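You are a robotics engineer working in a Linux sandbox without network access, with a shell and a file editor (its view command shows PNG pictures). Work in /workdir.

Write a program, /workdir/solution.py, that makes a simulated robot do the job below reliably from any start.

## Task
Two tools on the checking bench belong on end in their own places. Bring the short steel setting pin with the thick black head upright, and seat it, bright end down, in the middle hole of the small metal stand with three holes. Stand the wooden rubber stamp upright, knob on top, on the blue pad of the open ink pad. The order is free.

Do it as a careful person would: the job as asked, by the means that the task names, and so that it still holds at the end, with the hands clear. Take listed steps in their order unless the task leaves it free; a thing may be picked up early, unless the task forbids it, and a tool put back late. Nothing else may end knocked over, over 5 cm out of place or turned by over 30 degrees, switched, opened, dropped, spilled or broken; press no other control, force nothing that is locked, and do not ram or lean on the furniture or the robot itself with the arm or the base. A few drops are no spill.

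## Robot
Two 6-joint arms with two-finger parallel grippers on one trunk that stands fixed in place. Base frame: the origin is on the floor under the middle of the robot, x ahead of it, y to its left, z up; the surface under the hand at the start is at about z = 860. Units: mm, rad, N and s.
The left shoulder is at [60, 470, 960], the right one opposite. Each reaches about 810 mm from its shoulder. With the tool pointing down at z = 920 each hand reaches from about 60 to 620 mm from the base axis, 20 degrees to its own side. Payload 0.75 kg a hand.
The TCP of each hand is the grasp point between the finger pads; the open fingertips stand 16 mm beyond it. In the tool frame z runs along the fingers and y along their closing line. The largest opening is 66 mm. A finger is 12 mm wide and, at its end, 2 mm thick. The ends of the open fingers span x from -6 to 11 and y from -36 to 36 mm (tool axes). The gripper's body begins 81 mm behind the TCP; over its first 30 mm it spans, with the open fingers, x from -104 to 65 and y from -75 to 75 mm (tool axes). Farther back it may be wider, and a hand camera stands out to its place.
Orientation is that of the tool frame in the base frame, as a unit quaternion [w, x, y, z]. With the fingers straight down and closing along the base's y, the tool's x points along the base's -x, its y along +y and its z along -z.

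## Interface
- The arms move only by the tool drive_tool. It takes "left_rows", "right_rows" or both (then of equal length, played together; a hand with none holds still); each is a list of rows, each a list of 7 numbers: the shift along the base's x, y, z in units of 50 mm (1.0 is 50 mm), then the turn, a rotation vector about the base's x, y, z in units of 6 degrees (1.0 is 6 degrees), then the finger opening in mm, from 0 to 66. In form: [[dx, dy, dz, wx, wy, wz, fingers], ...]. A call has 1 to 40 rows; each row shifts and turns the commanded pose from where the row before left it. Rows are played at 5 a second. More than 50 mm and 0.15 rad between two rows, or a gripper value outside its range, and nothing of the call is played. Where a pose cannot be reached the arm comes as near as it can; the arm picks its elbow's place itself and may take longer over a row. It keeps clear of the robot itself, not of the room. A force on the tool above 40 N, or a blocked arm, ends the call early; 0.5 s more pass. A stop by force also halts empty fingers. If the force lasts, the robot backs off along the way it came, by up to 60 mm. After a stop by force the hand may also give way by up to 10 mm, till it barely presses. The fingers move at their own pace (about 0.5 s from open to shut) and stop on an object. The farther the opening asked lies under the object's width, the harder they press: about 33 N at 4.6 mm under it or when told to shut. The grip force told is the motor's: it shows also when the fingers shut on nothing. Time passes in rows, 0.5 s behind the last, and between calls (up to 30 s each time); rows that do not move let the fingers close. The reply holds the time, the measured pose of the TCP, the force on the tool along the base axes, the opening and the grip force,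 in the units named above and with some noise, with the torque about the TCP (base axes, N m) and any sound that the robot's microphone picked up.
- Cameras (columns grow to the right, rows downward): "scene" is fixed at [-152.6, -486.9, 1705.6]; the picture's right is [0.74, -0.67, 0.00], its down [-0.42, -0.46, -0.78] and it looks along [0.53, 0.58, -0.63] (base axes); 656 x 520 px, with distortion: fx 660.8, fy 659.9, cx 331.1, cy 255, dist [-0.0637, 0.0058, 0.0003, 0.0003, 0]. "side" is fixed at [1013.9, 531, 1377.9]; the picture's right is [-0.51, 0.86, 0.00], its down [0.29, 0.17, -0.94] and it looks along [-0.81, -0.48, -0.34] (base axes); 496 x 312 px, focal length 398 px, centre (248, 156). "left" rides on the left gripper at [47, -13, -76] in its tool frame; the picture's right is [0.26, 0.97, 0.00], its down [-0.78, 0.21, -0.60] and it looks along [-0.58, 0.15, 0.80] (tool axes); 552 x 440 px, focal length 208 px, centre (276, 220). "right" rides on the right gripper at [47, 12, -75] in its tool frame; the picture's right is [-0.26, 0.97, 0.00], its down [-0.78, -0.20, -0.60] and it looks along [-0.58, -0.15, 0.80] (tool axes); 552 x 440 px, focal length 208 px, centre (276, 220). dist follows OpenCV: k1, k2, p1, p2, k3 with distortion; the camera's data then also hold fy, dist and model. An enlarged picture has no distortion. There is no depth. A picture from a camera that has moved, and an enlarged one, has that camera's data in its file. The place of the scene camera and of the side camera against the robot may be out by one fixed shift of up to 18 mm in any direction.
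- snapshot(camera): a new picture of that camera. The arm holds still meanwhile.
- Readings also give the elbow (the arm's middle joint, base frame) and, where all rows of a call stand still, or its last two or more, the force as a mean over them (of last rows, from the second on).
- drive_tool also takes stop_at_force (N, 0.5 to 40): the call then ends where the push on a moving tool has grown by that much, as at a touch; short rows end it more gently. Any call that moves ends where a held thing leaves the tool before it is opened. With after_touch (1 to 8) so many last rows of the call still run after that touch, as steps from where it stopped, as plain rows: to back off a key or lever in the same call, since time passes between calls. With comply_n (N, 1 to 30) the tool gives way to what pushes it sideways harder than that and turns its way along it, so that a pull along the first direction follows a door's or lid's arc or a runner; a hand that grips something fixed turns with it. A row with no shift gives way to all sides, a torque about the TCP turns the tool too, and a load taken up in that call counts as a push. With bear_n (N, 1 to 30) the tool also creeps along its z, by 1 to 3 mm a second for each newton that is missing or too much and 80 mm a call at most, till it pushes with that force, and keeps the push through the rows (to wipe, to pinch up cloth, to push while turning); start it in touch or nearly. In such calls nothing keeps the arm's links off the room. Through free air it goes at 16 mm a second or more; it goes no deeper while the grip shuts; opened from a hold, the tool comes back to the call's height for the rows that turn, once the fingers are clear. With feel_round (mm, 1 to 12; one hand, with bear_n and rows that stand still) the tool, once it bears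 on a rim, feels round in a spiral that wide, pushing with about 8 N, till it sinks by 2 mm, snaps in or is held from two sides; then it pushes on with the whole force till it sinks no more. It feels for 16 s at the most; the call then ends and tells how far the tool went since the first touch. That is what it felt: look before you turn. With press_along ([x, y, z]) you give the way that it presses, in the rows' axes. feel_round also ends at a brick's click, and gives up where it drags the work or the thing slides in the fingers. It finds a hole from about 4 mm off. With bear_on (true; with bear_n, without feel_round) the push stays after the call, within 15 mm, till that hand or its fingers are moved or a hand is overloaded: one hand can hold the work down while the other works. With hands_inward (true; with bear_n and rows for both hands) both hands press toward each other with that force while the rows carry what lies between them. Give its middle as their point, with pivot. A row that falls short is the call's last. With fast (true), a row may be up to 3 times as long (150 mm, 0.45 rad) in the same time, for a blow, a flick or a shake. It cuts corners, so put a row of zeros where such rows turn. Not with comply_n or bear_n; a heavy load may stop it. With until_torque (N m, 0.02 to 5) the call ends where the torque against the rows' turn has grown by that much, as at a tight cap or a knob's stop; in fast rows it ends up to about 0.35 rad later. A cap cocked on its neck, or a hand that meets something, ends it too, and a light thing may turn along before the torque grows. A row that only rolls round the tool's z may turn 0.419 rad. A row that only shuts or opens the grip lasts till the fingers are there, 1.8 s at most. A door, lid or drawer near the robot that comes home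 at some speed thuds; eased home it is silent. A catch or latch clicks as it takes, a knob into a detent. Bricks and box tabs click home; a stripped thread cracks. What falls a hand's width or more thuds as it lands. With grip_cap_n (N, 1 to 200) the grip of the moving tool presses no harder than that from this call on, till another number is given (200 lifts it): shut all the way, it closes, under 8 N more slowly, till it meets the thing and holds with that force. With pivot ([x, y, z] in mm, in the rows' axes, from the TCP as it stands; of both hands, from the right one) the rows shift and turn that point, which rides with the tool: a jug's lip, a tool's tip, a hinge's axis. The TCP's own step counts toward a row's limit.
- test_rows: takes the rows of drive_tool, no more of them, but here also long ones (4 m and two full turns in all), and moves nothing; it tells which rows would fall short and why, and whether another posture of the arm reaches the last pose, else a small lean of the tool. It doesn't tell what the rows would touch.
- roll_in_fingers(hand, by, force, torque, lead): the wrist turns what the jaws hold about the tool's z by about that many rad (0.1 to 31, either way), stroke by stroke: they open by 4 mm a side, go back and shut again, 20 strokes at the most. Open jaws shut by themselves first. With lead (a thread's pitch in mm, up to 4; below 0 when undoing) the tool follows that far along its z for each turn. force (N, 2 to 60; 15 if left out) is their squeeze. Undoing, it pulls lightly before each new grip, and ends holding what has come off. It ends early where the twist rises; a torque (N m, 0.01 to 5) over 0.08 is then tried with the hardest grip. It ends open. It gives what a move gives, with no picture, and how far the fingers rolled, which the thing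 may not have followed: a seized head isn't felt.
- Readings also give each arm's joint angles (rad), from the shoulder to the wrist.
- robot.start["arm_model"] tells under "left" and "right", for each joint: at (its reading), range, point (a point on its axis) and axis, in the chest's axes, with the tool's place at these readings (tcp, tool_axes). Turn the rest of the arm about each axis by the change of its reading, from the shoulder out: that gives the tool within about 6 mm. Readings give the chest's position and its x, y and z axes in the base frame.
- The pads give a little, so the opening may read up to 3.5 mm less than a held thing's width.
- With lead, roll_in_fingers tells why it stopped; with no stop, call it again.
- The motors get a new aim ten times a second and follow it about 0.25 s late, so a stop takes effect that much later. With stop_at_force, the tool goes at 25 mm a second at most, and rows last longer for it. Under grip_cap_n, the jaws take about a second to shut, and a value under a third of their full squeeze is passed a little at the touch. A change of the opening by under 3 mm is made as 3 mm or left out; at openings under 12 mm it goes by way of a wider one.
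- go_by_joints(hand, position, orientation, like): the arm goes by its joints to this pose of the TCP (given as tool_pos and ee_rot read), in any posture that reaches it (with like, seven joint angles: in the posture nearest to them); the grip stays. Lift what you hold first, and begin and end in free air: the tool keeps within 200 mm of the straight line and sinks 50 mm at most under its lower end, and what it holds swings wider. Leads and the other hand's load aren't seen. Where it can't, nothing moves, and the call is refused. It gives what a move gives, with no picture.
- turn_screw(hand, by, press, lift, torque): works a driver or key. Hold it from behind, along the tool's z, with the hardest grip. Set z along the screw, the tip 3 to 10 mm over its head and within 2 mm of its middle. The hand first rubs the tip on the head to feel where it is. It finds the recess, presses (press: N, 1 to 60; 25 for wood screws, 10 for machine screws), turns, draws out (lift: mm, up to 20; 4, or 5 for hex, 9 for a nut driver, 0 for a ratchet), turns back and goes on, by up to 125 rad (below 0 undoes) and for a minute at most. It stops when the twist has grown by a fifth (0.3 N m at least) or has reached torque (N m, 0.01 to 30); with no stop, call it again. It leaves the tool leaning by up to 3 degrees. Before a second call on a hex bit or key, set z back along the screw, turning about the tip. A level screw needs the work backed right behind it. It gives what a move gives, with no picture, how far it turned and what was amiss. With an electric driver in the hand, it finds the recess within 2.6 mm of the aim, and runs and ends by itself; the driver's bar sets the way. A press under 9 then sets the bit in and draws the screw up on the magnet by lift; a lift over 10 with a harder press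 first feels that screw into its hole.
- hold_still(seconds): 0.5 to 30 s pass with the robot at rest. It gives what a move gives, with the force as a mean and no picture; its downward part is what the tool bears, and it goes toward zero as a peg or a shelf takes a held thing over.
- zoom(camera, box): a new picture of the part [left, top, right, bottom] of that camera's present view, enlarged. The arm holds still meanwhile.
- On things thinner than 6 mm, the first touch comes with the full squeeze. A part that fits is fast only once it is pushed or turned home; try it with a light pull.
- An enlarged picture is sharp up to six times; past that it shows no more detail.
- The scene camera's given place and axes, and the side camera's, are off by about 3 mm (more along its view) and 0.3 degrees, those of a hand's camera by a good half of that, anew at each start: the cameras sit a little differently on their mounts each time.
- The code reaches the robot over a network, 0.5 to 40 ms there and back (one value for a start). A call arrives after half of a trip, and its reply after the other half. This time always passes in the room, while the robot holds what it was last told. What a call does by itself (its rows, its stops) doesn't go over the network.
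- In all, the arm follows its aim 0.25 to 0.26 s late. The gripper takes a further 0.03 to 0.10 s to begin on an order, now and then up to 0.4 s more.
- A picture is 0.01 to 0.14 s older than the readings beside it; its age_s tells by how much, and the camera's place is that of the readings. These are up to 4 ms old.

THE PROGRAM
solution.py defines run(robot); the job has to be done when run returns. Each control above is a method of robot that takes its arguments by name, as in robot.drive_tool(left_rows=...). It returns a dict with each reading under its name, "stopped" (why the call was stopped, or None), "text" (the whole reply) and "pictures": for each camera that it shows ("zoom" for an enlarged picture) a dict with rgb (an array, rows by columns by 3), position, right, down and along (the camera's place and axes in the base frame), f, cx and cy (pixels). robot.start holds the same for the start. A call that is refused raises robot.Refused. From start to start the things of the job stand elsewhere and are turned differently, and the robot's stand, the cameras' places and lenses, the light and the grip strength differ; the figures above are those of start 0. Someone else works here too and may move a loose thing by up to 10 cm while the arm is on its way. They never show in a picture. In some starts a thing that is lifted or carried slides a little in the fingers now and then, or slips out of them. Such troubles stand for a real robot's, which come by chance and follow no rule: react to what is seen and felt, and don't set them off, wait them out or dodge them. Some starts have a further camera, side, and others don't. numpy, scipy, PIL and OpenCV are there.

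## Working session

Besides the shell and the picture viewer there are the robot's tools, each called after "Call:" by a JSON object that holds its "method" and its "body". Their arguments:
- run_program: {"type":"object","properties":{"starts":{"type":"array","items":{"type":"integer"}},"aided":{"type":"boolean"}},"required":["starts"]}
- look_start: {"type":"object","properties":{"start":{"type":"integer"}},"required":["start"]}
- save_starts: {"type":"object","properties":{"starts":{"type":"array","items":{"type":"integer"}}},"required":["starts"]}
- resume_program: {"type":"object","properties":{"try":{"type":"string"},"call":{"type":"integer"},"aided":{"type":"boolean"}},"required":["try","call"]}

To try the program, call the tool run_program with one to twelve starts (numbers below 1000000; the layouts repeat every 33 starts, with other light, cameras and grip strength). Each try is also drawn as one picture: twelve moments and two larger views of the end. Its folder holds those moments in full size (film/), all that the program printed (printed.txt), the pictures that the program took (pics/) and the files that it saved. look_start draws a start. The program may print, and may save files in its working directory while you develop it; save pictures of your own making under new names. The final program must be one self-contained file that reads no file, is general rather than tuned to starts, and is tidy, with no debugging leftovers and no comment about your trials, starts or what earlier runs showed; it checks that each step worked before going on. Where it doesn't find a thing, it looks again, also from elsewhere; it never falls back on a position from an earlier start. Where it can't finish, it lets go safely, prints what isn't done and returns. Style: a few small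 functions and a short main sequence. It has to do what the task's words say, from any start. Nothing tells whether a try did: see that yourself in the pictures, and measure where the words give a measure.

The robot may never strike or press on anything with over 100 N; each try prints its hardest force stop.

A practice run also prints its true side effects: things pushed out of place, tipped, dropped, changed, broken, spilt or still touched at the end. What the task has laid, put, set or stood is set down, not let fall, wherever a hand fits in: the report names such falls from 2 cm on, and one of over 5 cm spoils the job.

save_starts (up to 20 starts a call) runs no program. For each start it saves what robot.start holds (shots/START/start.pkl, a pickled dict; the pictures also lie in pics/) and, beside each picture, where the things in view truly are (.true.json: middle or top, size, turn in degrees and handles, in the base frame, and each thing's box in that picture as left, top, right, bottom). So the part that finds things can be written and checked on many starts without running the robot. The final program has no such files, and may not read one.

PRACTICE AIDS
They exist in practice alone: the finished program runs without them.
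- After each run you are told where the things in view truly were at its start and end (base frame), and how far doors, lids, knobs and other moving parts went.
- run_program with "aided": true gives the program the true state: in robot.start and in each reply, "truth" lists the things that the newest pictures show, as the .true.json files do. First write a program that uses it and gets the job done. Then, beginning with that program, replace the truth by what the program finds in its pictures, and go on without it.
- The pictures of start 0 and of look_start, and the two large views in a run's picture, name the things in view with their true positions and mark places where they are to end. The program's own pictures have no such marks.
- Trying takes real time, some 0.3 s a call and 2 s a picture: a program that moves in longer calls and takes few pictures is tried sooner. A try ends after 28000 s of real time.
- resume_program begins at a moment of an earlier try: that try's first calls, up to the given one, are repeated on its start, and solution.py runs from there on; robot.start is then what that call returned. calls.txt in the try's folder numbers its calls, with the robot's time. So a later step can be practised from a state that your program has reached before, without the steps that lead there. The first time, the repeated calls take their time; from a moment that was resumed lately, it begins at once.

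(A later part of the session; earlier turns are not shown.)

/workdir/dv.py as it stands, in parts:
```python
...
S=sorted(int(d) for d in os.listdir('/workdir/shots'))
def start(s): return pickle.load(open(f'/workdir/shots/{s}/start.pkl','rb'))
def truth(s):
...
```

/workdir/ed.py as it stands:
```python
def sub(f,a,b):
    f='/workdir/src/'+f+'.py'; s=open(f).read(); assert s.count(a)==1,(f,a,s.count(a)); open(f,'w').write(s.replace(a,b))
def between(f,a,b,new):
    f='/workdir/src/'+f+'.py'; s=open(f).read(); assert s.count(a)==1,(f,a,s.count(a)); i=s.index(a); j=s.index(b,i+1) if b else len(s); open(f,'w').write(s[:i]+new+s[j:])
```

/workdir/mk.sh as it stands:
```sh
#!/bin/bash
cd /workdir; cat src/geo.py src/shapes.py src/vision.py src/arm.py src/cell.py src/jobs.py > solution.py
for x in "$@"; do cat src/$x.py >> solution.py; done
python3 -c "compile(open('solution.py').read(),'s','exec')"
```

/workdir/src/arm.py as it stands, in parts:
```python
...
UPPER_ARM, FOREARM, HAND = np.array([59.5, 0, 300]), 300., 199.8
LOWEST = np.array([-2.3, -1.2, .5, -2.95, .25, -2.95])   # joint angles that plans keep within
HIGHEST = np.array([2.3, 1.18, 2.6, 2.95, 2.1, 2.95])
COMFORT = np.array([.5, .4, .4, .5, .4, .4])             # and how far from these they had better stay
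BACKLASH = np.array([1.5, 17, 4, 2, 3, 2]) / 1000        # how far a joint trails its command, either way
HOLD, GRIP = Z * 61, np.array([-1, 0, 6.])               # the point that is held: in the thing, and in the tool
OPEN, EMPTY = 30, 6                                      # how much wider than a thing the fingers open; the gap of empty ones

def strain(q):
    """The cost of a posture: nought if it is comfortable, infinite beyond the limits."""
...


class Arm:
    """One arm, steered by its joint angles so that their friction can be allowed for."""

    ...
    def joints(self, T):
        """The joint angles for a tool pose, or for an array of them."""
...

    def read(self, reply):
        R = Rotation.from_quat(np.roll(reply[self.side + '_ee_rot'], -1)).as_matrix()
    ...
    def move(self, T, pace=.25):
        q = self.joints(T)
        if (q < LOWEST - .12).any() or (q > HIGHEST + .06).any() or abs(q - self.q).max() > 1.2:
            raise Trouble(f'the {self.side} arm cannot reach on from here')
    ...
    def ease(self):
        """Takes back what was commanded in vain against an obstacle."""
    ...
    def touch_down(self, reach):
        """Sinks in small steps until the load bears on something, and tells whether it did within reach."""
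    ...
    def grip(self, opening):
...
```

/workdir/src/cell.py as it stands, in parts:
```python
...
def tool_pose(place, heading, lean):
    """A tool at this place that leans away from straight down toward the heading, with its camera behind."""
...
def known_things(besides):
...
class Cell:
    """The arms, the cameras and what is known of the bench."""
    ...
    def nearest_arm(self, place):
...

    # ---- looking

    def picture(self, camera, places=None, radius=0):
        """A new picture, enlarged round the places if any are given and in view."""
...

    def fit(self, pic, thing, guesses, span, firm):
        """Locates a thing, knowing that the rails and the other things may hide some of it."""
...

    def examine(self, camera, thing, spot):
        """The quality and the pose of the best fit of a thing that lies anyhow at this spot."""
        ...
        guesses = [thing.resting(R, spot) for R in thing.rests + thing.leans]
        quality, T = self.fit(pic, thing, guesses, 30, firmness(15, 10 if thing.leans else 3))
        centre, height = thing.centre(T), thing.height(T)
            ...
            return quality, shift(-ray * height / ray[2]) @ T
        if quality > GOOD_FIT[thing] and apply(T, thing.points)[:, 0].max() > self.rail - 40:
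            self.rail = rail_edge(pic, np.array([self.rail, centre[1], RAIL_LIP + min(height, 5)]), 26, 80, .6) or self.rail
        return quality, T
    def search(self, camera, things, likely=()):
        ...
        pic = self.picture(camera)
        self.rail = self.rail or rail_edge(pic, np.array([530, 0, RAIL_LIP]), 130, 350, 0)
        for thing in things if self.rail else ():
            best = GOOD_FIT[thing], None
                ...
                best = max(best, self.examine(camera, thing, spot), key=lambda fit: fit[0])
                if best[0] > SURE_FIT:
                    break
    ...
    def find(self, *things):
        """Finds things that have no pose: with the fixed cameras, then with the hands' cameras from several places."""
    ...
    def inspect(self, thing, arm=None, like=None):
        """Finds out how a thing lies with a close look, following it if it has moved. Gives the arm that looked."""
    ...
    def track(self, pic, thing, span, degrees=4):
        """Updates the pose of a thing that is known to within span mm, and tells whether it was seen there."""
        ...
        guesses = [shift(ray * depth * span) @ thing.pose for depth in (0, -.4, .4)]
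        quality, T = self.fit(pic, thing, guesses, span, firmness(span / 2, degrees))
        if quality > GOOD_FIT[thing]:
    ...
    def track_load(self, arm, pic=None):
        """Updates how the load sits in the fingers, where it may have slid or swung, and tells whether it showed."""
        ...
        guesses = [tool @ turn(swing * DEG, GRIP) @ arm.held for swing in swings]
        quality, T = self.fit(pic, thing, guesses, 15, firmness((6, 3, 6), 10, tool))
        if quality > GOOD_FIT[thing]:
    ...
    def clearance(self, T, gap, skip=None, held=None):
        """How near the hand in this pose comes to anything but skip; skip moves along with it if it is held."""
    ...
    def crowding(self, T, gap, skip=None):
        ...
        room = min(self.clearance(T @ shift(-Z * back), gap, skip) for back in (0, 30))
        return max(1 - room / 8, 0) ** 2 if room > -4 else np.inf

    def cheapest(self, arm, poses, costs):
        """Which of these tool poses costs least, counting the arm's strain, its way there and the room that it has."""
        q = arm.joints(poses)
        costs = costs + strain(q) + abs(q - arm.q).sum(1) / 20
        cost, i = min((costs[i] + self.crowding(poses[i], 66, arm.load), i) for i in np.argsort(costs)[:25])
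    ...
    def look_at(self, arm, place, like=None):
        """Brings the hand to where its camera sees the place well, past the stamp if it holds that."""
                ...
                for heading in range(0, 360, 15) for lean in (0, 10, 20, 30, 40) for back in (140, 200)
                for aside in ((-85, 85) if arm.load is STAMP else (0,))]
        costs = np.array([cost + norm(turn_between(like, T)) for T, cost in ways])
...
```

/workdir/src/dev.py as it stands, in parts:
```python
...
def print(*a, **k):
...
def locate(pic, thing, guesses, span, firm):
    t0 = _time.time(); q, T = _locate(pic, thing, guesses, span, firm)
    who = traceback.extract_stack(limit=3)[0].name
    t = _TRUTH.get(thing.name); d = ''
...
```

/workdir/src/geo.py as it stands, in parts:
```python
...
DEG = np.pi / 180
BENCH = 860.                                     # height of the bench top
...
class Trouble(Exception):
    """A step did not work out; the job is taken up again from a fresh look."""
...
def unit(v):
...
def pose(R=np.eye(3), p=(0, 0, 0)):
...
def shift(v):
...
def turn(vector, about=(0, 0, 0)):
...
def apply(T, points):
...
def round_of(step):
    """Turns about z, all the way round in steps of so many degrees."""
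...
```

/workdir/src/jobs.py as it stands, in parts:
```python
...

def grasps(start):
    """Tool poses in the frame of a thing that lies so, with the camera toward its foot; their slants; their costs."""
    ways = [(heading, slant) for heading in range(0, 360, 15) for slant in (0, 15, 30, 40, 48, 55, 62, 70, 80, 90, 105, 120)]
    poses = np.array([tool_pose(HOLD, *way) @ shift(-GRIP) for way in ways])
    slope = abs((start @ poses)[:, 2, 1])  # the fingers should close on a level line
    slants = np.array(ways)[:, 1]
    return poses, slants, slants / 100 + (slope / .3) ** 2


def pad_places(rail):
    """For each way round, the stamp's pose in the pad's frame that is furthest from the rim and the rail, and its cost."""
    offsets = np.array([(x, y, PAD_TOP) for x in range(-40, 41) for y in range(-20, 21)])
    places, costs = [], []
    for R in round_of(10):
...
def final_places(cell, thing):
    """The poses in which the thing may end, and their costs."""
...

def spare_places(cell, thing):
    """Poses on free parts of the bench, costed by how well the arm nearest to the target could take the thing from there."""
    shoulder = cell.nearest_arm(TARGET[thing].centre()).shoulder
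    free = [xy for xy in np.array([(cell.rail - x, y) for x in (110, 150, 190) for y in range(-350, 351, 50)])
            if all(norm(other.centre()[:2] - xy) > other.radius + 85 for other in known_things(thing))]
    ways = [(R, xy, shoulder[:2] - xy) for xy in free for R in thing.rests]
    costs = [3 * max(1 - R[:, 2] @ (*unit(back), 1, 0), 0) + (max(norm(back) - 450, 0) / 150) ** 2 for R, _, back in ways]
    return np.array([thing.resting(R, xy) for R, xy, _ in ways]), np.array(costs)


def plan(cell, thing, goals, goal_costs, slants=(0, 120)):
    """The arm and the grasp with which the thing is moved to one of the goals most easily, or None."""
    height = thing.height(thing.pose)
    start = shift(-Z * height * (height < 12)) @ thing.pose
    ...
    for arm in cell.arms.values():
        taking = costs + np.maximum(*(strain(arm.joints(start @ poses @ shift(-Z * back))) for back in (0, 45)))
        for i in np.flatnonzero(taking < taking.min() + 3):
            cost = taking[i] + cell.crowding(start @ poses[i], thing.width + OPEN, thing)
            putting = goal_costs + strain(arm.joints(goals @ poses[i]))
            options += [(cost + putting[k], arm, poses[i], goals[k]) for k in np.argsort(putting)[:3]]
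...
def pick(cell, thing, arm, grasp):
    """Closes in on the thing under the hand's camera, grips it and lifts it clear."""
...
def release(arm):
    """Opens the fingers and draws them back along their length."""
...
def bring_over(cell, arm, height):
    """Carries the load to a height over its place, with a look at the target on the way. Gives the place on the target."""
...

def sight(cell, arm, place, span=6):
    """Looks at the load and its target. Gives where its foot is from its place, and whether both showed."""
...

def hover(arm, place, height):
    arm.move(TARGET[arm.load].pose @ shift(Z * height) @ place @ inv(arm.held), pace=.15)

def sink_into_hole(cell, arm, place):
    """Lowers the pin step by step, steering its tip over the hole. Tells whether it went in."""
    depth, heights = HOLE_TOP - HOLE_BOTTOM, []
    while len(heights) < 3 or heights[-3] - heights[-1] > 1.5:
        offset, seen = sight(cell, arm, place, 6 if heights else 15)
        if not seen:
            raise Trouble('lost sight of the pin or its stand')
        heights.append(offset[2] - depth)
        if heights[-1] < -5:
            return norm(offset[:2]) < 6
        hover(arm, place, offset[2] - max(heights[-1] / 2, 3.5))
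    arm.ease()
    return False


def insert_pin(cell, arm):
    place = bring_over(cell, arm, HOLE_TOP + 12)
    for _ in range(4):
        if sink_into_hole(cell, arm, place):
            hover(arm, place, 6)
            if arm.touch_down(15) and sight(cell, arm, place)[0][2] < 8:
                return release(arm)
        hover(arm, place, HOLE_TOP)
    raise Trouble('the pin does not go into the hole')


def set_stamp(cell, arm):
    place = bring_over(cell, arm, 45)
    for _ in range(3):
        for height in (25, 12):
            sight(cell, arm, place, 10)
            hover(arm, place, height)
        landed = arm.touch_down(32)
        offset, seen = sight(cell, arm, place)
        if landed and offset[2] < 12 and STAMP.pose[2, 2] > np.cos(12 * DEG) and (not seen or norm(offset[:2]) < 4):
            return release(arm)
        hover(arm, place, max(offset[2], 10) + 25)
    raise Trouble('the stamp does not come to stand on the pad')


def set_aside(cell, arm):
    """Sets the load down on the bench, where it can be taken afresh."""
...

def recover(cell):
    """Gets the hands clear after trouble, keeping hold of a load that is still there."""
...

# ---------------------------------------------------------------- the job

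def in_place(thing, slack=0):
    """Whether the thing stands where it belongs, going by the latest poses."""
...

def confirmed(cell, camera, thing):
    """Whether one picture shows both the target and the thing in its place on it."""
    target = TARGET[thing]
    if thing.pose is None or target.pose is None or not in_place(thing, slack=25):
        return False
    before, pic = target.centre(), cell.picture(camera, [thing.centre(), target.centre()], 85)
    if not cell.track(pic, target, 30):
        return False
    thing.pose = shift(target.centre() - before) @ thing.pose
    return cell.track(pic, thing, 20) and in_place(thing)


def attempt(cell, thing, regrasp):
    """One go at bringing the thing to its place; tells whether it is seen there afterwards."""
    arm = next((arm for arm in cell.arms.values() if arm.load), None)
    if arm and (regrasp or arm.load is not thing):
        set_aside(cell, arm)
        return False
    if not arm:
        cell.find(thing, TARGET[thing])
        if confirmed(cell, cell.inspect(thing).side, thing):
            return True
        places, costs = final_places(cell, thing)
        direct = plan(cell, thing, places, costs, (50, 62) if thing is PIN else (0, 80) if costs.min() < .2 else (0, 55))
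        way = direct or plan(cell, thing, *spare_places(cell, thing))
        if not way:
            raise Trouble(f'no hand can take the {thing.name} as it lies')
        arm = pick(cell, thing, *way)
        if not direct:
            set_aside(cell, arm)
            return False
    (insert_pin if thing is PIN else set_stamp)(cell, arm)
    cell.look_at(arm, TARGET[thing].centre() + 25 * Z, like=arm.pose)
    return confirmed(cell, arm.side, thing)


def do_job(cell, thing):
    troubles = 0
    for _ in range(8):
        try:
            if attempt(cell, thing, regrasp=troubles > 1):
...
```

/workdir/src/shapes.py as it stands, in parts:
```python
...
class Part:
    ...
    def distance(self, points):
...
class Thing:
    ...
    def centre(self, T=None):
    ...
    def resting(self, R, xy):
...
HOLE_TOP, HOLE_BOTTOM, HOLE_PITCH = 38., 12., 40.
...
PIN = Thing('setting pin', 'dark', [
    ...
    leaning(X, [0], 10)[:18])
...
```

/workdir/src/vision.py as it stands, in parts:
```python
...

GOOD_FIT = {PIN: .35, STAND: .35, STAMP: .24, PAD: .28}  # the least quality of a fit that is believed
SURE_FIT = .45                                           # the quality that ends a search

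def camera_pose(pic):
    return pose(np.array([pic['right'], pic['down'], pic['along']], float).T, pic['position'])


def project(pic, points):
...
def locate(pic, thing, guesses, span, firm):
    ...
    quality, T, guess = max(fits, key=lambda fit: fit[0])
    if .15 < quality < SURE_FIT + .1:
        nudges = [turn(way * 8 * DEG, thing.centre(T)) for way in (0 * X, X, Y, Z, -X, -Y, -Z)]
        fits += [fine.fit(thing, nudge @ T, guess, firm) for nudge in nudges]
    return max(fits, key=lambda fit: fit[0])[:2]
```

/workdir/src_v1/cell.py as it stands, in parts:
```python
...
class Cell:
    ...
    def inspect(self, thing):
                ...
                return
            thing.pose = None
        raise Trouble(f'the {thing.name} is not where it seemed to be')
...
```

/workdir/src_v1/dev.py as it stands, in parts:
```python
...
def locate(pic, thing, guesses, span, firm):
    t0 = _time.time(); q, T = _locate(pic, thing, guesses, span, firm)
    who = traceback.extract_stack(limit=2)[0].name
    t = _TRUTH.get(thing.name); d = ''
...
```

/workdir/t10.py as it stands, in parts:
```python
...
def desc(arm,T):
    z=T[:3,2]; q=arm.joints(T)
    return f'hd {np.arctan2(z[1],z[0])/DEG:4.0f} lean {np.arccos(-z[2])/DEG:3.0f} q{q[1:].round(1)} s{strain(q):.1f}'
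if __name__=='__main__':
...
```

```bash
cd /workdir && export OMP_NUM_THREADS=1 && rm -rf src_v2 && cp -r src src_v2 && cat > e1.py <<'E'
from ed import *
between('vision','GOOD_FIT = ','\n\n\ndef camera_pose','''GOOD_FIT = {PIN: .42, STAND: .38, STAMP: .24, PAD: .18}  # the least quality of a fit that is believed
SURE_FIT = {PIN: .54, STAND: .5, STAMP: .45, PAD: .42}   # the quality that ends a search''')
between('vision','    if .15 < quality < SURE_FIT + .1:','    return max(fits, key=lambda fit: fit[0])[:2]','''    if .15 < quality < SURE_FIT[thing] + .05:  # it may have caught on a shadow or a wrong edge
        nudges = [turn(way * 8 * DEG, thing.centre(T)) for way in (0 * X, X, Y, Z, -X, -Y, -Z)]
        nudges += [shift(fine.axes @ way * 7) for way in (X, Y, -X, -Y)]
        fits += [fine.fit(thing, nudge @ T, guess, firm) for nudge in nudges]
''')
sub('arm','-1.2, .5, -2.95','-1.2, .6, -2.95')
sub('arm','[1.5, 17, 4, 2, 3, 2]','[1.5, 18, 8, 2, 3, 2]')
sub('arm','(q < LOWEST - .12).any()','(q < LOWEST - (.12, .12, .28, .12, .12, .12)).any()')
between('cell','    def fit(self, pic','    def examine','''    def screened(self, pic, thing):
        """The picture with the rails and the other things as further screens, which may hide some of the thing."""
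        others = [(other.parts, other.pose, False) for other in known_things(thing)]
        return {**pic, 'screens': pic['screens'] + others + [(rails(self.rail), np.eye(4), False)]}

    def out_of_sight(self, pic, thing):
        return View(self.screened(pic, thing), thing.centre(), thing.radius, 1).outline(thing, thing.pose, 3)[3].mean() < .3

''')
sub('cell','self.fit(pic, thing, guesses, 30,','locate(self.screened(pic, thing), thing, guesses, 30,')
sub('cell','self.fit(pic, thing, guesses, span,','locate(self.screened(pic, thing), thing, guesses, span,')
sub('cell','self.fit(pic, thing, guesses, 15,','locate(self.screened(pic, thing), thing, guesses, 15,')
sub('cell','if quality > GOOD_FIT[thing] and apply(','if quality > SURE_FIT[thing] - .08 and apply(')
sub('cell','min(height, 5)','min(height, 15)')
sub('cell','if best[0] > SURE_FIT:','if best[0] > SURE_FIT[thing]:')
sub('cell','(-85, 85)','(-125, 125)')
between('jobs','def sight(','def hover(','''def sight(cell, arm, place, span):
    """Looks at the load and its target, and gives where its foot is from its place."""
    thing, target = arm.load, TARGET[arm.load]
    pic = cell.picture(arm.side, [thing.centre(), target.centre()], 60)
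    if not cell.track_load(arm, pic) and thing is PIN:
        raise Trouble(f'lost sight of the {thing.name}')
    if not cell.track(pic, target, span, 1.5) and not cell.out_of_sight(pic, target):
        raise Trouble(f'the {target.name} is no longer where it was')
    return (inv(target.pose) @ thing.pose)[:3, 3] - place[:3, 3]


''')
between('jobs','def sink_into_hole(','def set_aside(','''def sink_into_hole(cell, arm, place):
    """Lowers the pin step by step, steering its tip over the hole or sliding it off the rim. Tells whether it went in."""
    heights = []
    while len(heights) < 6 or heights[-6] - heights[-1] > 1.5:
        offset = sight(cell, arm, place, 6 if heights else 15)
        heights.append(offset[2] - (HOLE_TOP - HOLE_BOTTOM))
        if heights[-1] < -5:
            return norm(offset[:2]) < 6
        if abs(heights[-1]) < 1.5:
            hover(arm, shift(-offset * (.5, .5, 0)) @ place, offset[2] - 1.2)
        else:
            hover(arm, place, offset[2] - max(heights[-1] / 2, 3.5))
    arm.ease()
    return False


def insert_pin(cell, arm):
    place = bring_over(cell, arm, HOLE_TOP + 12)
    for _ in range(4):
        if sink_into_hole(cell, arm, place):
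            hover(arm, place, 6)
            if arm.touch_down(15) and sight(cell, arm, place, 6)[2] < 8:
                return release(arm)
        hover(arm, place, HOLE_TOP)
    raise Trouble('the pin does not go into the hole')


def set_stamp(cell, arm):
    place = bring_over(cell, arm, 45)
    for slack in (-3, -1.5, 0):
        for height in (25, 12):
            sight(cell, arm, place, 12)
            hover(arm, place, height)
        landed = arm.touch_down(32)
        height = sight(cell, arm, place, 6)[2]
        if landed and height < 12 and in_place(STAMP, slack):
            return release(arm)
        hover(arm, place, max(height, 10) + 25)
    raise Trouble('the stamp does not come to stand on the pad')


''')
between('jobs','def confirmed(',None,'''def confirmed(cell, camera, thing):
    """Whether one picture shows the thing in its place on the target, as far as that is not hidden by it."""
    target = TARGET[thing]
    if thing.pose is None or target.pose is None or not in_place(thing, slack=25):
        return False
    pic = cell.picture(camera, [thing.centre(), target.centre()], 85)
    for first, second in ((target, thing), (thing, target)):
        before = first.centre()
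        if cell.track(pic, first, 30):
            second.pose = shift(first.centre() - before) @ second.pose
            return (cell.track(pic, second, 20) or second is target and cell.out_of_sight(pic, target)) and in_place(thing)
    return False


def attempt(cell, thing, regrasp):
    """One go at bringing the thing to its place; tells whether it is seen there afterwards."""
    arm = cell.loaded_arm()
    if arm and (regrasp or arm.load is not thing):
        return set_aside(cell, arm)
    if not arm:
        cell.find(thing, TARGET[thing])
        if confirmed(cell, cell.inspect(thing).side, thing):
            return True
        places, costs = final_places(cell, thing)
        direct = plan(cell, thing, places, costs, (50, 62) if thing is PIN else (0, 80) if costs.min() < .2 else (0, 55))
        way = direct or plan(cell, thing, *spare_places(cell, thing))
        if not way:
            thing.pose = cell.rail = None
            raise Trouble(f'no hand can take the {thing.name} as it seems to lie')
        arm = pick(cell, thing, *way)
        if not direct:
            return set_aside(cell, arm)
    (insert_pin if thing is PIN else set_stamp)(cell, arm)
    cell.look_at(arm, TARGET[thing].centre() + 25 * Z, like=arm.pose)
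    return confirmed(cell, arm.side, thing)


def guarded(step, cell, *arguments):
    """Runs a step and gives its result; after trouble it gets the hands clear and gives None."""
    try:
        return step(cell, *arguments)
    except (Trouble, cell.robot.Refused) as trouble:
        print(trouble)
        for arm in cell.arms.values() if step is not recover else ():
            guarded(recover, cell, arm)


def do_job(cell, thing):
    """Keeps at it till the thing is in its place, with a new grasp if the same one has failed twice."""
    failures = 0
    for _ in range(8):
        if guarded(attempt, cell, thing, failures > 1):
            return True
        failures = failures + 1 if cell.loaded_arm() else 0
    for _ in range(3):
        if cell.loaded_arm():
            guarded(set_aside, cell, cell.loaded_arm())
    return False


def run(robot):
    cell = Cell(robot)
    guarded(Cell.search, cell, 'scene', THINGS)
    for thing in (PIN, STAMP):
        do_job(cell, thing)
    for thing in (PIN, STAMP):
        guarded(Cell.park, cell)
        if not (guarded(confirmed, cell, 'scene', thing) or do_job(cell, thing)):
            print(f'not done: the {thing.name} is not in its place')
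    guarded(Cell.park, cell)
''')
between('jobs','def recover(','# ---------------------------------------------------------------- the job','''def recover(cell, arm):
    """Gets a hand clear after trouble, keeping hold of a load that is still there."""
    if arm.load:
        arm.grip(0)
        if arm.gap > EMPTY:
            return arm.move(shift(Z * np.clip(60 - arm.load.height(arm.load.pose), 0, 40)) @ arm.pose)
        arm.load.pose = arm.load.resting(arm.load.rests[0], arm.load.centre())
        arm.load = arm.held = None
    if arm.pose[2, 3] < BENCH + 110:
        release(arm)


''')
sub('cell','    # ---- looking','''    def loaded_arm(self):
        return next((arm for arm in self.arms.values() if arm.load), None)

    # ---- looking''')
sub('dev',"traceback.extract_stack(limit=3)[0].name","traceback.extract_stack(limit=2)[0].name")
E
python3 e1.py && ./mk.sh dev && cat > t21.py <<'E'
from t10 import *
for s in S:
    rb=Rb(); rb.start=start(s); tr=truth(s); cell=Cell(rb); truepose(tr); cell.rail=tr['pin stand']['centre'][0]+83; out=[]
    for th in (PIN,STAMP):
        goals,costs=final_places(cell,th)
        r=plan(cell,th,goals,costs,(50, 62) if th is PIN else (0, 80) if costs.min() < .2 else (0, 55)); tag=''
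        if r is None: r=plan(cell,th,*spare_places(cell,th)); tag='relay'
        out.append('NONE' if r is None else f'{r[0].side[0]}{np.arccos(-r[1][2,2])/DEG:.0f}{tag} e{r[0].joints(th.pose@r[1])[2]:.1f}')
    print(s,*out,end=' | ')
E
python3 t21.py
```

```text
0 r55 e1.4 l62 e0.9 | 2 r55 e1.4 l62 e0.9 | 3 r55 e1.2 l80 e1.0 | 4 r55 e1.2 l80 e1.0 | 6 r55 e1.4 l62 e0.9 | 8 r55 e1.2 l80 e1.0 | 9 r55 e1.2 l30 e1.0 | 10 r55 e1.2 l80 e1.0 | 11 r55 e1.4 l62 e0.9 | 12 r55 e1.6 l80 e0.7 | 13 r55 e1.2 l80 e1.0 | 14 r55 e1.4 l62 e0.9 | 15 r55 e1.6 l55 e0.9 | 16 r55 e0.9 l62 e0.9 | 17 r55 e1.6 l70 e0.7 | 18 r55 e1.1 l55 e1.0 | 19 r55 e1.6 l80 e0.9 | 20 r55 e1.4 l62 e0.9 | 22 r55 e0.9 l62 e0.9 | 23 r55 e1.4 l55 e1.0 | 25 r55 e1.4 l62 e0.9 | 26 r55 e1.4 NONE | 27 r55 e1.2 l80 e1.0 | 28 r55 e1.4 l62 e0.9 | 29 r55 e1.2 l80 e1.0 | 30 r55 e1.4 l55 e1.0 | 32 r55 e1.6 l80 e0.9 | 
```

```bash
cd /workdir && export OMP_NUM_THREADS=1 && cat > e2.py <<'E'
from ed import *
sub('jobs','thing.pose = cell.rail = None','thing.pose = None')
sub('cell','''        self.rail = self.rail or rail_edge(pic, np.array([530, 0, RAIL_LIP]), 130, 350, 0)
''','''        if camera == 'scene' or not self.rail:
            self.rail = rail_edge(pic, np.array([530, 0, RAIL_LIP]), 130, 350, 0) or self.rail
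''')
E
python3 e2.py; cat > t22.py <<'E'
from t10 import *
s=26
rb=Rb(); rb.start=start(s); tr=truth(s); cell=Cell(rb); truepose(tr); cell.rail=563
th=STAMP; poses,slant,costs=grasps(th.pose)
for arm in cell.arms.values():
    q=arm.joints(th.pose@poses); st=np.maximum(*(strain(arm.joints(th.pose@poses@shift(-Z*b))) for b in (0,45)))
    for i in np.argsort(costs+st)[:8]:
        print(arm.side,slant[i],round(costs[i],1),desc(arm,th.pose@poses[i]),round(st[i],1),round(cell.clearance(th.pose@poses[i],62,th),1))
    print()
arm=cell.arms['left']; q=arm.joints(th.pose@poses)
for i in np.argsort(costs):
    if q[i,2]>.3 and costs[i]<6: print(slant[i],round(costs[i],1),desc(arm,th.pose@poses[i]),round(cell.clearance(th.pose@poses[i],62,th),1))
E
python3 t22.py
```

```text
left 105 1.0 hd   -0 lean  62 q[ 0.9  1.1  1.2  0.9 -1.6] s0.0 0.0 1.0
left 80 1.1 hd  -24 lean  39 q[ 0.8  1.   0.4  0.8 -0.9] s0.0 0.0 -5.1
left 90 0.9 hd   -0 lean  47 q[ 0.9  0.8  0.8  1.  -1.2] s0.3 0.3 1.0
left 90 1.2 hd  -20 lean  49 q[ 0.7  1.2  0.7  0.6 -1.2] s0.0 0.0 -3.8
left 120 1.2 hd    0 lean  77 q[ 0.9  1.1  1.6  1.  -2. ] s0.1 0.1 -1.3
left 105 1.4 hd  -16 lean  63 q[ 0.7  1.3  1.5  0.5 -1.9] s0.1 0.1 -3.8
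left 120 1.5 hd  -13 lean  78 q[ 0.8  1.4  2.   0.7 -2.4] s0.0 0.0 -12.4
left 70 1.0 hd  -29 lean  30 q[ 0.9  0.7  0.1  1.  -0.7] s0.6 0.6 -5.6

right 90 1.2 hd   20 lean  49 q[ 0.9  0.9 -0.6  0.7  1.1] s0.1 0.1 -3.8
right 105 1.4 hd   16 lean  63 q[ 0.8  1.1 -1.3  0.6  1.8] s0.0 0.0 -3.8
right 120 1.5 hd   13 lean  78 q[ 0.9  1.2 -1.8  0.8  2.3] s0.1 0.1 -12.4
right 120 1.2 hd    0 lean  77 q[ 1.   0.9 -1.5  1.   1.8] s0.6 0.6 -1.3
right 105 1.0 hd   -0 lean  62 q[ 1.   0.7 -1.1  1.   1.5] s0.8 0.8 1.0
right 80 1.1 hd   24 lean  39 q[ 0.9  0.7 -0.3  0.9  0.9] s0.8 0.8 -5.1
right 80 2.1 hd   44 lean  45 q[ 0.8  1.  -0.   0.6  0.5] s0.1 0.1 -10.0
right 70 2.0 hd   52 lean  36 q[0.9 0.7 0.1 0.9 0.4] s0.8 0.8 -9.8

80 0.8 hd   -0 lean  37 q[ 1.   0.6  0.5  1.2 -1. ] sinf 0.7
90 0.9 hd   -0 lean  47 q[ 0.9  0.8  0.8  1.  -1.2] s0.3 1.0
70 1.0 hd  -29 lean  30 q[ 0.9  0.7  0.1  1.  -0.7] s0.6 -5.6
105 1.0 hd   -0 lean  62 q[ 0.9  1.1  1.2  0.9 -1.6] s0.0 1.0
80 1.1 hd  -24 lean  39 q[ 0.8  1.   0.4  0.8 -0.9] s0.0 -5.1
120 1.2 hd    0 lean  77 q[ 0.9  1.1  1.6  1.  -2. ] s0.1 -1.3
90 1.2 hd  -20 lean  49 q[ 0.7  1.2  0.7  0.6 -1.2] s0.0 -3.8
105 1.4 hd  -16 lean  63 q[ 0.7  1.3  1.5  0.5 -1.9] s0.1 -3.8
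105 1.4 hd   16 lean  63 q[ 1.1  0.6  1.1  1.3 -1.3] sinf -3.8
120 1.5 hd  -13 lean  78 q[ 0.8  1.4  2.   0.7 -2.4] s0.0 -12.4
120 1.5 hd   13 lean  78 q[ 1.1  0.8  1.5  1.2 -1.6] s0.9 -12.4
62 1.9 hd  -62 lean  30 q[ 0.9  0.7 -0.2  1.1 -0.3] s0.7 -8.6
70 2.0 hd  -52 lean  36 q[ 0.8  1.  -0.2  0.8 -0.3] s0.0 -9.8
80 2.1 hd  -44 lean  45 q[ 0.7  1.2 -0.1  0.5 -0.4] s0.2 -10.0
90 2.2 hd  -38 lean  54 q[ 0.7  1.3  0.3  0.2 -0.8] sinf -8.7
105 2.3 hd  -31 lean  68 q[ 0.7  1.5  2.2  0.3 -2.7] s0.9 -6.5
120 2.5 hd  -26 lean  82 q[ 0.8  1.5  2.5  0.7 -3. ] sinf -28.0
55 3.1 hd  -87 lean  35 q[ 1.1  0.4 -0.5  1.3 -0. ] sinf -5.3
62 3.2 hd  -78 lean  40 q[ 0.9  0.8 -0.6  1.   0.1] s0.3 -5.9
70 3.3 hd  -69 lean  45 q[ 0.8  1.  -0.6  0.7  0.2] s0.0 -6.6
80 3.4 hd  -61 lean  53 q[ 0.7  1.3 -0.9  0.4  0.4] s0.3 -7.8
90 3.5 hd  -54 lean  61 q[ 0.7  1.4 -1.5  0.2  1.1] sinf -9.0
105 3.6 hd  -45 lean  74 q[ 0.7  1.5 -2.9  0.4  2.5] s1.4 -21.6
120 3.8 hd  -38 lean  87 q[0.8 1.6 3.  0.7 2.8] sinf -43.3
62 4.5 hd  -90 lean  50 q[ 0.9  0.8 -0.8  1.1  0.4] s0.5 -9.3
70 4.6 hd  -82 lean  55 q[ 0.8  1.  -1.   0.9  0.6] s0.0 -8.8
80 4.7 hd  -74 lean  62 q[ 0.8  1.2 -1.3  0.7  0.9] s0.0 -10.2
90 4.8 hd  -67 lean  70 q[ 0.7  1.4 -1.8  0.6  1.4] s0.0 -17.8
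105 4.9 hd  -58 lean  82 q[ 0.8  1.5 -2.5  0.7  2. ] s0.0 -39.0
120 5.1 hd  -88 lean 131 q[ 1.6  0.4 -2.5  1.5  1.4] sinf -174.5
120 5.1 hd  -49 lean  94 q[ 0.8  1.6 -2.9  0.9  2.4] s0.9 -59.7
62 5.4 hd -100 lean  60 q[ 1.1  0.5 -1.   1.3  0.6] sinf -13.6
70 5.5 hd  -93 lean  65 q[ 1.   0.9 -1.2  1.1  0.8] s0.4 -18.9
80 5.6 hd  -86 lean  72 q[ 0.9  1.1 -1.5  0.9  1.1] s0.1 -23.6
90 5.7 hd  -79 lean  80 q[ 0.9  1.3 -1.8  0.9  1.4] s0.1 -36.9
90 5.7 hd -101 lean 100 q[ 1.3  0.5 -1.8  1.4  1.2] sinf -72.9
70 5.9 hd -104 lean  76 q[ 1.3  0.4 -1.3  1.4  0.9] sinf -29.5
105 5.9 hd  -69 lean  91 q[ 0.9  1.4 -2.3  0.9  1.8] s0.1 -55.3
105 5.9 hd  -90 lean 111 q[ 1.3  0.9 -2.1  1.4  1.5] sinf -112.2
80 6.0 hd  -97 lean  83 q[ 1.1  0.8 -1.6  1.2  1.1] s0.9 -42.1
```

```bash
cd /workdir && export OMP_NUM_THREADS=1 && cat > e3.py <<'E'
from ed import *
between('arm','def strain(q):','class Arm:','')
sub('arm','    def read(self, reply):','''    def strain(self, T):
        """The cost of tool poses: nought if comfortable, infinite beyond the limits or with the hand's body in the bench."""
        q = self.joints(T)
        room = np.minimum(q - LOWEST, HIGHEST - q)
        lowest = (T[..., 2, :3] @ BODY[0].points.T).min(-1) + T[..., 2, 3]
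        return np.where((room > 0).all(-1) & (lowest > BENCH - 2), (np.maximum(1 - room / COMFORT, 0) ** 2).sum(-1), np.inf)

    def read(self, reply):''')
sub('cell','''        q = arm.joints(poses)
        costs = costs + strain(q) + abs(q - arm.q).sum(1) / 20''','''        costs = costs + arm.strain(poses) + abs(arm.joints(poses) - arm.q).sum(1) / 20''')
sub('jobs','strain(arm.joints(start @ poses @ shift(-Z * back)))','arm.strain(start @ poses @ shift(-Z * back))')
sub('jobs','strain(arm.joints(goals @ poses[i]))','arm.strain(goals @ poses[i])')
E
python3 e3.py; sed -i 's/s{strain(q):.1f}/s{arm.strain(T):.1f}/' t10.py; python3 t21.py; cat > t23.py <<'E'
# random resting poses: can the planner get the thing to its place, with at most a few relays?
from t10 import *
rng=np.random.default_rng(int(sys.argv[1])); import collections; res=collections.Counter()
for n in range(int(sys.argv[2])):
    s=S[rng.integers(len(S))]
    rb=Rb(); rb.start=start(s); tr=truth(s); cell=Cell(rb); truepose(tr); cell.rail=tr['pin stand']['centre'][0]+83
    th=(PIN,STAMP)[n%2]; base=(STAND.centre() if rng.random()<.5 else th.centre()) if th is PIN else (PAD.centre() if rng.random()<.5 else th.centre())
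    while True:
        xy=base[:2]+rng.uniform(-100,100,2); R=th.rests[rng.integers(len(th.rests))]; T=th.resting(R,xy); P=apply(T,th.points)
        if P[:,0].max()<cell.rail and P[:,0].min()>cell.rail-290 and all(o.hull.distance(apply(inv(o.pose),P)).min()>3 for o in known_things(th)): break
    th.pose=T; path=[]
    for k in range(4):
        goals,costs=final_places(cell,th)
        r=plan(cell,th,goals,costs,(50, 62) if th is PIN else (0, 80) if costs.min() < .2 else (0, 55))
        if r: path.append('ok'); break
        r=plan(cell,th,*spare_places(cell,th))
        if not r: path.append('NONE'); break
        arm,g=r; arm.q=arm.joints(th.pose@g); arm.load,arm.held=th,inv(g); pl,c=spare_places(cell,th)
        try: th.pose=pl[cell.cheapest(arm,pl@g,c)]
        except Trouble: path.append('STUCK'); break
        arm.load=arm.held=None; path.append(arm.side[0])
    res[th.name,len(path),path[-1]]+=1
    if path[-1]!='ok' or len(path)>2: print(s,th.name,path,'rail',cell.rail,th.centre(T).round(),T[:3,2].round(1),'->',th.centre().round(),th.pose[:3,2].round(1))
print(res)
E
time python3 t23.py 0 120
```

```text
0 r55 e1.4 l62 e0.9 | 2 r55 e1.4 l62 e0.9 | 3 r55 e1.2 l80 e1.0 | 4 r55 e1.2 l80 e1.0 | 6 r55 e1.4 l62 e0.9 | 8 r55 e1.2 l80 e1.0 | 9 r55 e1.2 l30 e1.0 | 10 r55 e1.2 l80 e1.0 | 11 r55 e1.4 l62 e0.9 | 12 r55 e1.6 l80 e0.7 | 13 r55 e1.2 l80 e1.0 | 14 r55 e1.4 l62 e0.9 | 15 r55 e1.6 l55 e0.9 | 16 r55 e0.9 l62 e0.9 | 17 r55 e1.6 l70 e0.7 | 18 r55 e1.1 l55 e1.0 | 19 r55 e1.6 l80 e0.9 | 20 r55 e1.4 l62 e0.9 | 22 r55 e0.9 l62 e0.9 | 23 r55 e1.4 l55 e1.0 | 25 r55 e1.4 l62 e0.9 | 26 r55 e1.4 NONE | 27 r55 e1.2 l80 e1.0 | 28 r55 e1.4 l62 e0.9 | 29 r55 e1.2 l80 e1.0 | 30 r55 e1.4 l55 e1.0 | 32 r55 e1.6 l80 e0.9 | 26 rubber stamp ['NONE'] rail 563.0 [495.  28. 883.] [ 0.9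 -0.2 -0.3] -> [495.  28. 883.] [ 0.9 -0.2 -0.3]
9 setting pin ['NONE'] rail 563.0 [ 542. -208.  871.] [-0.2  1.   0. ] -> [ 542. -208.  871.] [-0.2  1.   0. ]
20 setting pin ['NONE'] rail 513.0 [ 392. -266.  871.] [0. 1. 0.] -> [ 392. -266.  871.] [0. 1. 0.]
10 setting pin ['NONE'] rail 563.0 [ 483. -141.  871.] [-0.9 -0.5  0. ] -> [ 483. -141.  871.] [-0.9 -0.5  0. ]
15 rubber stamp ['l', 'l', 'ok'] rail 513.0 [398. 150. 883.] [ 0.7  0.7 -0.3] -> [403. 350. 899.] [0. 0. 1.]
8 setting pin ['NONE'] rail 563.0 [ 453. -168.  871.] [-0.5 -0.9  0. ] -> [ 453. -168.  871.] [-0.5 -0.9  0. ]
6 setting pin ['NONE'] rail 513.0 [499.  28. 871.] [-0.2 -1.   0. ] -> [499.  28. 871.] [-0.2 -1.   0. ]
17 rubber stamp ['NONE'] rail 513.0 [475.  43. 883.] [ 0.5 -0.8 -0.3] -> [475.  43. 883.] [ 0.5 -0.8 -0.3]
25 setting pin ['NONE'] rail 513.0 [ 477. -112.  871.] [0.3 0.9 0. ] -> [ 477. -112.  871.] [0.3 0.9 0. ]
2 setting pin ['NONE'] rail 513.0 [ 384. -185.  871.] [-0.8 -0.6  0. ] -> [ 384. -185.  871.] [-0.8 -0.6  0. ]
15 setting pin ['NONE'] rail 513.0 [ 477. -201.  871.] [-0.2 -1.   0. ] -> [ 477. -201.  871.] [-0.2 -1.   0. ]
10 setting pin ['l', 'l', 'l', 'l'] rail 563.0 [452.  14. 871.] [ 1.  -0.2  0. ] -> [373.   0. 871.] [-0.5 -0.9  0. ]
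16 setting pin ['NONE'] rail 563.0 [ 415. -193.  871.] [-0.8 -0.6  0. ] -> [ 415. -193.  871.] [-0.8 -0.6  0. ]
26 setting pin ['NONE'] rail 563.0 [512. -56. 871.] [ 0.9 -0.5  0. ] -> [512. -56. 871.] [ 0.9 -0.5  0. ]
10 rubber stamp ['NONE'] rail 563.0 [445.   2. 883.] [ 0.9 -0.2 -0.3] -> [445.   2. 883.] [ 0.9 -0.2 -0.3]
12 setting pin ['NONE'] rail 513.0 [ 498. -118.  871.] [0. 1. 0.] -> [ 498. -118.  871.] [0. 1. 0.]
Counter({('rubber stamp', 1, 'ok'): 46, ('setting pin', 2, 'ok'): 26, ('setting pin', 1, 'ok'): 22, ('setting pin', 1, 'NONE'): 11, ('rubber stamp', 2, 'ok'): 10, ('rubber stamp', 1, 'NONE'): 3, ('rubber stamp', 3, 'ok'): 1, ('setting pin', 4, 'l'): 1})
real	0m39.517s
user	0m39.119s
sys	0m0.392s
```

```bash
cd /workdir && export OMP_NUM_THREADS=1 && cat > t22.py <<'E'
from t10 import *
def setup(s,th=None,c=None,axis=None):
    rb=Rb(); rb.start=start(s); tr=truth(s); cell=Cell(rb); truepose(tr); cell.rail=tr['pin stand']['centre'][0]+83
    if th: R=min(th.rests,key=lambda R:norm(R[:3,2]-axis)); th.pose=th.resting(R,np.array(c))
    return cell
def why(cell,th):
    poses,slant,costs=grasps(th.pose); goals,gc=spare_places(cell,th); rows=[]
    for arm in cell.arms.values():
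        st=np.maximum(*(arm.strain(th.pose@poses@shift(-Z*b)) for b in (0,45)))
        for i in np.argsort(costs+st)[:4]:
            if not np.isfinite(st[i]): continue
            put=gc+arm.strain(goals@poses[i]); k=put.argmin()
            rows.append((costs[i]+st[i],f'  {arm.side[0]} {slant[i]} c{costs[i]:.1f} {desc(arm,th.pose@poses[i])} room {cell.clearance(th.pose@poses[i],th.width+OPEN,th):.0f}/{cell.clearance(th.pose@poses[i],th.width+12,th):.0f} put {put[k]:.1f} {cell.clearance(goals[k]@poses[i],66,th):.0f}'))
    for r in sorted(rows)[:3]: print(r[1])
if __name__=='__main__':
  print(26); why(setup(26),STAMP)
  for s,th,c,a in [(26,STAMP,(495,28),(.9,-.2,-.3)),(9,PIN,(542,-208),(-.2,1,0)),(20,PIN,(392,-266),(0,1,0)),(10,PIN,(483,-141),(-.9,-.5,0)),(8,PIN,(453,-168),(-.5,-.9,0)),(6,PIN,(499,28),(-.2,-1,0)),(17,STAMP,(475,43),(.5,-.8,-.3)),(2,PIN,(384,-185),(-.8,-.6,0)),(26,PIN,(512,-56),(.9,-.5,0)),(10,STAMP,(445,2),(.9,-.2,-.3))]:
    print(s,th.name,c,a); why(setup(s,th,c,np.array(a)),th)
E
python3 t22.py
```

```text
26
  l 105 c1.1 hd   -0 lean  62 q[ 0.9  1.1  1.2  0.9 -1.6] s0.0 room 1/2 put inf -246
  l 80 c1.1 hd  -24 lean  39 q[ 0.8  1.   0.4  0.8 -0.9] s0.0 room -5/-3 put 0.1 -1
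  l 90 c0.9 hd   -0 lean  47 q[ 0.9  0.8  0.8  1.  -1.2] s0.3 room 1/2 put inf -241
26 rubber stamp (495, 28) (0.9, -0.2, -0.3)
  l 120 c1.9 hd  -61 lean  18 q[ 0.9  0.7 -0.1  1.2 -0.6] s0.7 room -4/-2 put 1.3 -4
  l 120 c3.7 hd  -76 lean  30 q[ 0.8  1.  -0.4  1.  -0.5] s0.0 room -10/-6 put 1.2 -11
  r 120 c3.7 hd   46 lean  30 q[ 0.9  0.8 -0.   0.9  1.3] s0.3 room -10/-6 put 2.7 -11
9 setting pin (542, -208) (-0.2, 1, 0)
  r 105 c1.1 hd  100 lean  15 q[ 0.7  1.1  0.3  1.3 -1.4] s0.0 room -2/-7 put 0.6 -2
  r 90 c0.9 hd   44 lean   0 q[ 0.8  0.9  0.   1.4 -1.2] s0.1 room 0/-7 put 0.4 1
  r 120 c1.2 hd  100 lean  30 q[ 0.7  1.2  0.6  1.2 -1.6] s0.0 room -5/-5 put 0.7 -3
20 setting pin (392, -266) (0, 1, 0)
  r 48 c0.5 hd  -90 lean  42 q[ 0.6  1.4 -0.5  1.7 -0.6] s0.0 room -8/-7 put 0.6 1
  r 55 c0.6 hd  -90 lean  35 q[ 0.6  1.5 -0.4  1.5 -0.7] s0.0 room -8/-7 put 0.5 2
  r 62 c0.6 hd  -90 lean  28 q[ 0.5  1.6 -0.3  1.4 -0.7] s0.0 room -6/-2 put 0.3 2
10 setting pin (483, -141) (-0.9, -0.5, 0)
  r 62 c0.6 hd   30 lean  28 q[ 0.4  1.8 -0.2  0.5 -2.8] s0.6 room -5/-7 put 0.3 2
  r 55 c0.6 hd   30 lean  35 q[ 0.4  1.9 -0.3  0.3 -2.7] s0.7 room -5/-6 put 0.5 2
  r 62 c1.4 hd    4 lean  31 q[ 0.4  1.7 -0.6  0.7 -2.5] s0.0 room -5/-6 put 0.1 -7
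8 setting pin (453, -168) (-0.5, -0.9, 0)
  r 62 c0.6 hd   60 lean  28 q[0.3 1.9 0.4 0.6 2.3] s0.1 room -7/0 put 0.3 2
  r 70 c0.7 hd   60 lean  20 q[0.3 1.8 0.2 0.7 2.5] s0.0 room -7/-0 put 0.2 1
  r 55 c0.6 hd   60 lean  35 q[0.3 2.  0.7 0.4 2. ] s0.3 room -7/-0 put 0.5 2
6 setting pin (499, 28) (-0.2, -1, 0)
  r 48 c0.5 hd   80 lean  42 q[0.8 1.1 0.7 0.7 2. ] s0.0 room -17/-17 put 0.6 1
  r 55 c0.6 hd   80 lean  35 q[0.8 1.  0.5 0.9 2.2] s0.0 room -18/-18 put 0.5 2
  r 62 c0.6 hd   80 lean  28 q[0.9 0.8 0.3 1.  2.4] s0.3 room -9/-9 put 0.3 2
17 rubber stamp (475, 43) (0.5, -0.8, -0.3)
  l 120 c1.2 hd  -60 lean  12 q[ 0.9  0.7 -0.1  1.3  0.3] s0.6 room -8/-4 put 1.6 4
  l 120 c1.9 hd  -14 lean  18 q[0.8 0.9 0.2 1.2 0.2] s0.1 room -4/-2 put 1.4 -4
  r 80 c1.5 hd   91 lean  32 q[0.9 0.7 0.5 1.1 1.7] s0.6 room -9/-9 put 0.1 5
2 setting pin (384, -185) (-0.8, -0.6, 0)
  r 62 c1.4 hd   14 lean  31 q[ 0.1  2.2 -0.7  0.5 -2.4] s0.2 room -5/-3 put 0.1 -7
  r 70 c1.4 hd    5 lean  25 q[ 0.2  2.1 -0.5  0.7 -2.6] s0.0 room -6/-4 put 0.0 -8
  r 62 c1.4 hd   66 lean  31 q[0.1 2.2 0.7 0.4 2.5] s0.3 room -5/-3 put 0.1 -7
26 setting pin (512, -56) (0.9, -0.5, 0)
  r 105 c1.8 hd   14 lean  21 q[ 0.8  0.9 -0.2  1.1  1.4] s0.0 room -9/-6 put 0.3 -10
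  r 120 c1.9 hd   -6 lean  33 q[ 0.8  1.  -0.6  1.   1.7] s0.0 room -10/-8 put 0.5 -12
  r 90 c1.6 hd   60 lean  15 q[0.9 0.8 0.1 1.2 1.2] s0.4 room -6/-4 put 0.2 -8
10 rubber stamp (445, 2) (0.9, -0.2, -0.3)
  r 120 c1.9 hd   31 lean  18 q[ 0.8  0.9 -0.1  1.1  1.3] s0.1 room -4/-2 put 2.2 -4
  l 120 c1.9 hd  -61 lean  18 q[ 0.8  0.9 -0.1  1.1 -0.7] s0.1 room -4/-2 put 1.8 -4
  r 105 c1.7 hd   85 lean  15 q[0.9 0.7 0.2 1.3 1.1] s0.7 room -2/0 put 2.9 -2
```

```bash
cd /workdir && export OMP_NUM_THREADS=1 && cat > e4.py <<'E'
from ed import *
between('jobs','def grasps(','def pad_places(','''def grasps(start):
    """Tool poses in the frame of a thing that lies so, their slants, and their costs.

    The slant is positive where the camera is on the side of the thing's foot, and so can watch it.
    """
    slants = np.array([0, 15, 30, 40, 48, 55, 62, 70, 80, 90, 105, 120, -30, -55, -75, -90, -105])
    headings, slants = (grid.ravel() for grid in np.meshgrid(range(0, 360, 15), slants))
    poses = np.array([tool_pose(HOLD, *way) @ shift(-GRIP) for way in zip(headings, slants)])
    slope = abs((start @ poses)[:, 2, 1])  # the fingers should close on a level line
    return poses, slants, abs(slants) / 100 + (slants < 0) * .5 + (slope / .3) ** 2


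''')
between('jobs','def spare_places(','def plan(','''def spare_places(cell, thing):
    """Poses on free parts of the bench, costed by how well the arm nearest to the target could take the thing from there."""
    shoulder, places, costs = cell.nearest_arm(TARGET[thing].centre()).shoulder, [], []
    for xy in np.array([(cell.rail - x, y) for x in (110, 150, 190) for y in range(-350, 351, 50)]):
        if all(norm(other.centre()[:2] - xy) > other.radius + 85 for other in known_things(thing)):
            back = shoulder[:2] - xy
            places += [thing.resting(R, xy) for R in thing.rests]
            costs += [3 * max(1 - R[:, 2] @ (*unit(back), 1, 0), 0) + (max(norm(back) - 450, 0) / 120) ** 2 for R in thing.rests]
    best, rolls = np.argsort(costs)[:400], round_of(15 if thing is PIN else 180)
    return (np.array(places)[best, None] @ rolls).reshape(-1, 4, 4), np.repeat(np.array(costs)[best], len(rolls))


''')
sub('jobs','slants=(0, 120)','slants=(-120, 120)')
sub('jobs','for i in np.flatnonzero(taking < taking.min() + 3):','for i in np.argsort(taking)[:min(40, np.isfinite(taking).sum())]:')
sub('cell',"return max(1 - room / 8, 0) ** 2 if room > -4 else np.inf","return max(1 - room / 8, 0) ** 2 if room > -12 else np.inf")
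E
python3 e4.py; python3 t21.py; time python3 t23.py 0 120
```

```text
0 r55 e1.4 l62 e0.9 | 2 r55 e1.4 l62 e0.9 | 3 r55 e1.2 l80 e1.0 | 4 r55 e1.2 l80 e1.0 | 6 r55 e1.4 l62 e0.9 | 8 r55 e1.2 l80 e1.0 | 9 r55 e1.2 l30 e1.0 | 10 r55 e1.2 l80 e1.0 | 11 r55 e1.4 l62 e0.9 | 12 r55 e1.6 l80 e0.7 | 13 r55 e1.2 l80 e1.0 | 14 r55 e1.4 l62 e0.9 | 15 r55 e1.6 l55 e0.9 | 16 r55 e0.9 l62 e0.9 | 17 r55 e1.6 l70 e0.7 | 18 r55 e1.1 l55 e1.0 | 19 r55 e1.6 l80 e0.9 | 20 r55 e1.4 l62 e0.9 | 22 r55 e0.9 l62 e0.9 | 23 r55 e1.4 l55 e1.0 | 25 r55 e1.4 l62 e0.9 | 26 r55 e1.4 l80 e1.0 | 27 r55 e1.2 l80 e1.0 | 28 r55 e1.4 l62 e0.9 | 29 r55 e1.2 l80 e1.0 | 30 r55 e1.4 l55 e1.0 | 32 r55 e1.6 l80 e0.9 | 2 setting pin ['NONE'] rail 513.0 [476. -17. 871.] [0.6 0.8 0. ] -> [476. -17. 871.] [0.6 0.8 0. ]
26 rubber stamp ['NONE'] rail 563.0 [495.  28. 883.] [ 0.9 -0.2 -0.3] -> [495.  28. 883.] [ 0.9 -0.2 -0.3]
14 setting pin ['NONE'] rail 513.0 [400.   6. 871.] [0.5 0.9 0. ] -> [400.   6. 871.] [0.5 0.9 0. ]
25 rubber stamp ['NONE'] rail 513.0 [457. 113. 883.] [ 0.8 -0.5 -0.3] -> [457. 113. 883.] [ 0.8 -0.5 -0.3]
10 rubber stamp ['NONE'] rail 563.0 [445.   2. 883.] [ 0.9 -0.2 -0.3] -> [445.   2. 883.] [ 0.9 -0.2 -0.3]
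Counter({('rubber stamp', 1, 'ok'): 51, ('setting pin', 1, 'ok'): 45, ('setting pin', 2, 'ok'): 13, ('rubber stamp', 2, 'ok'): 6, ('rubber stamp', 1, 'NONE'): 3, ('setting pin', 1, 'NONE'): 2})
real	0m34.293s
user	0m33.802s
sys	0m0.477s
```

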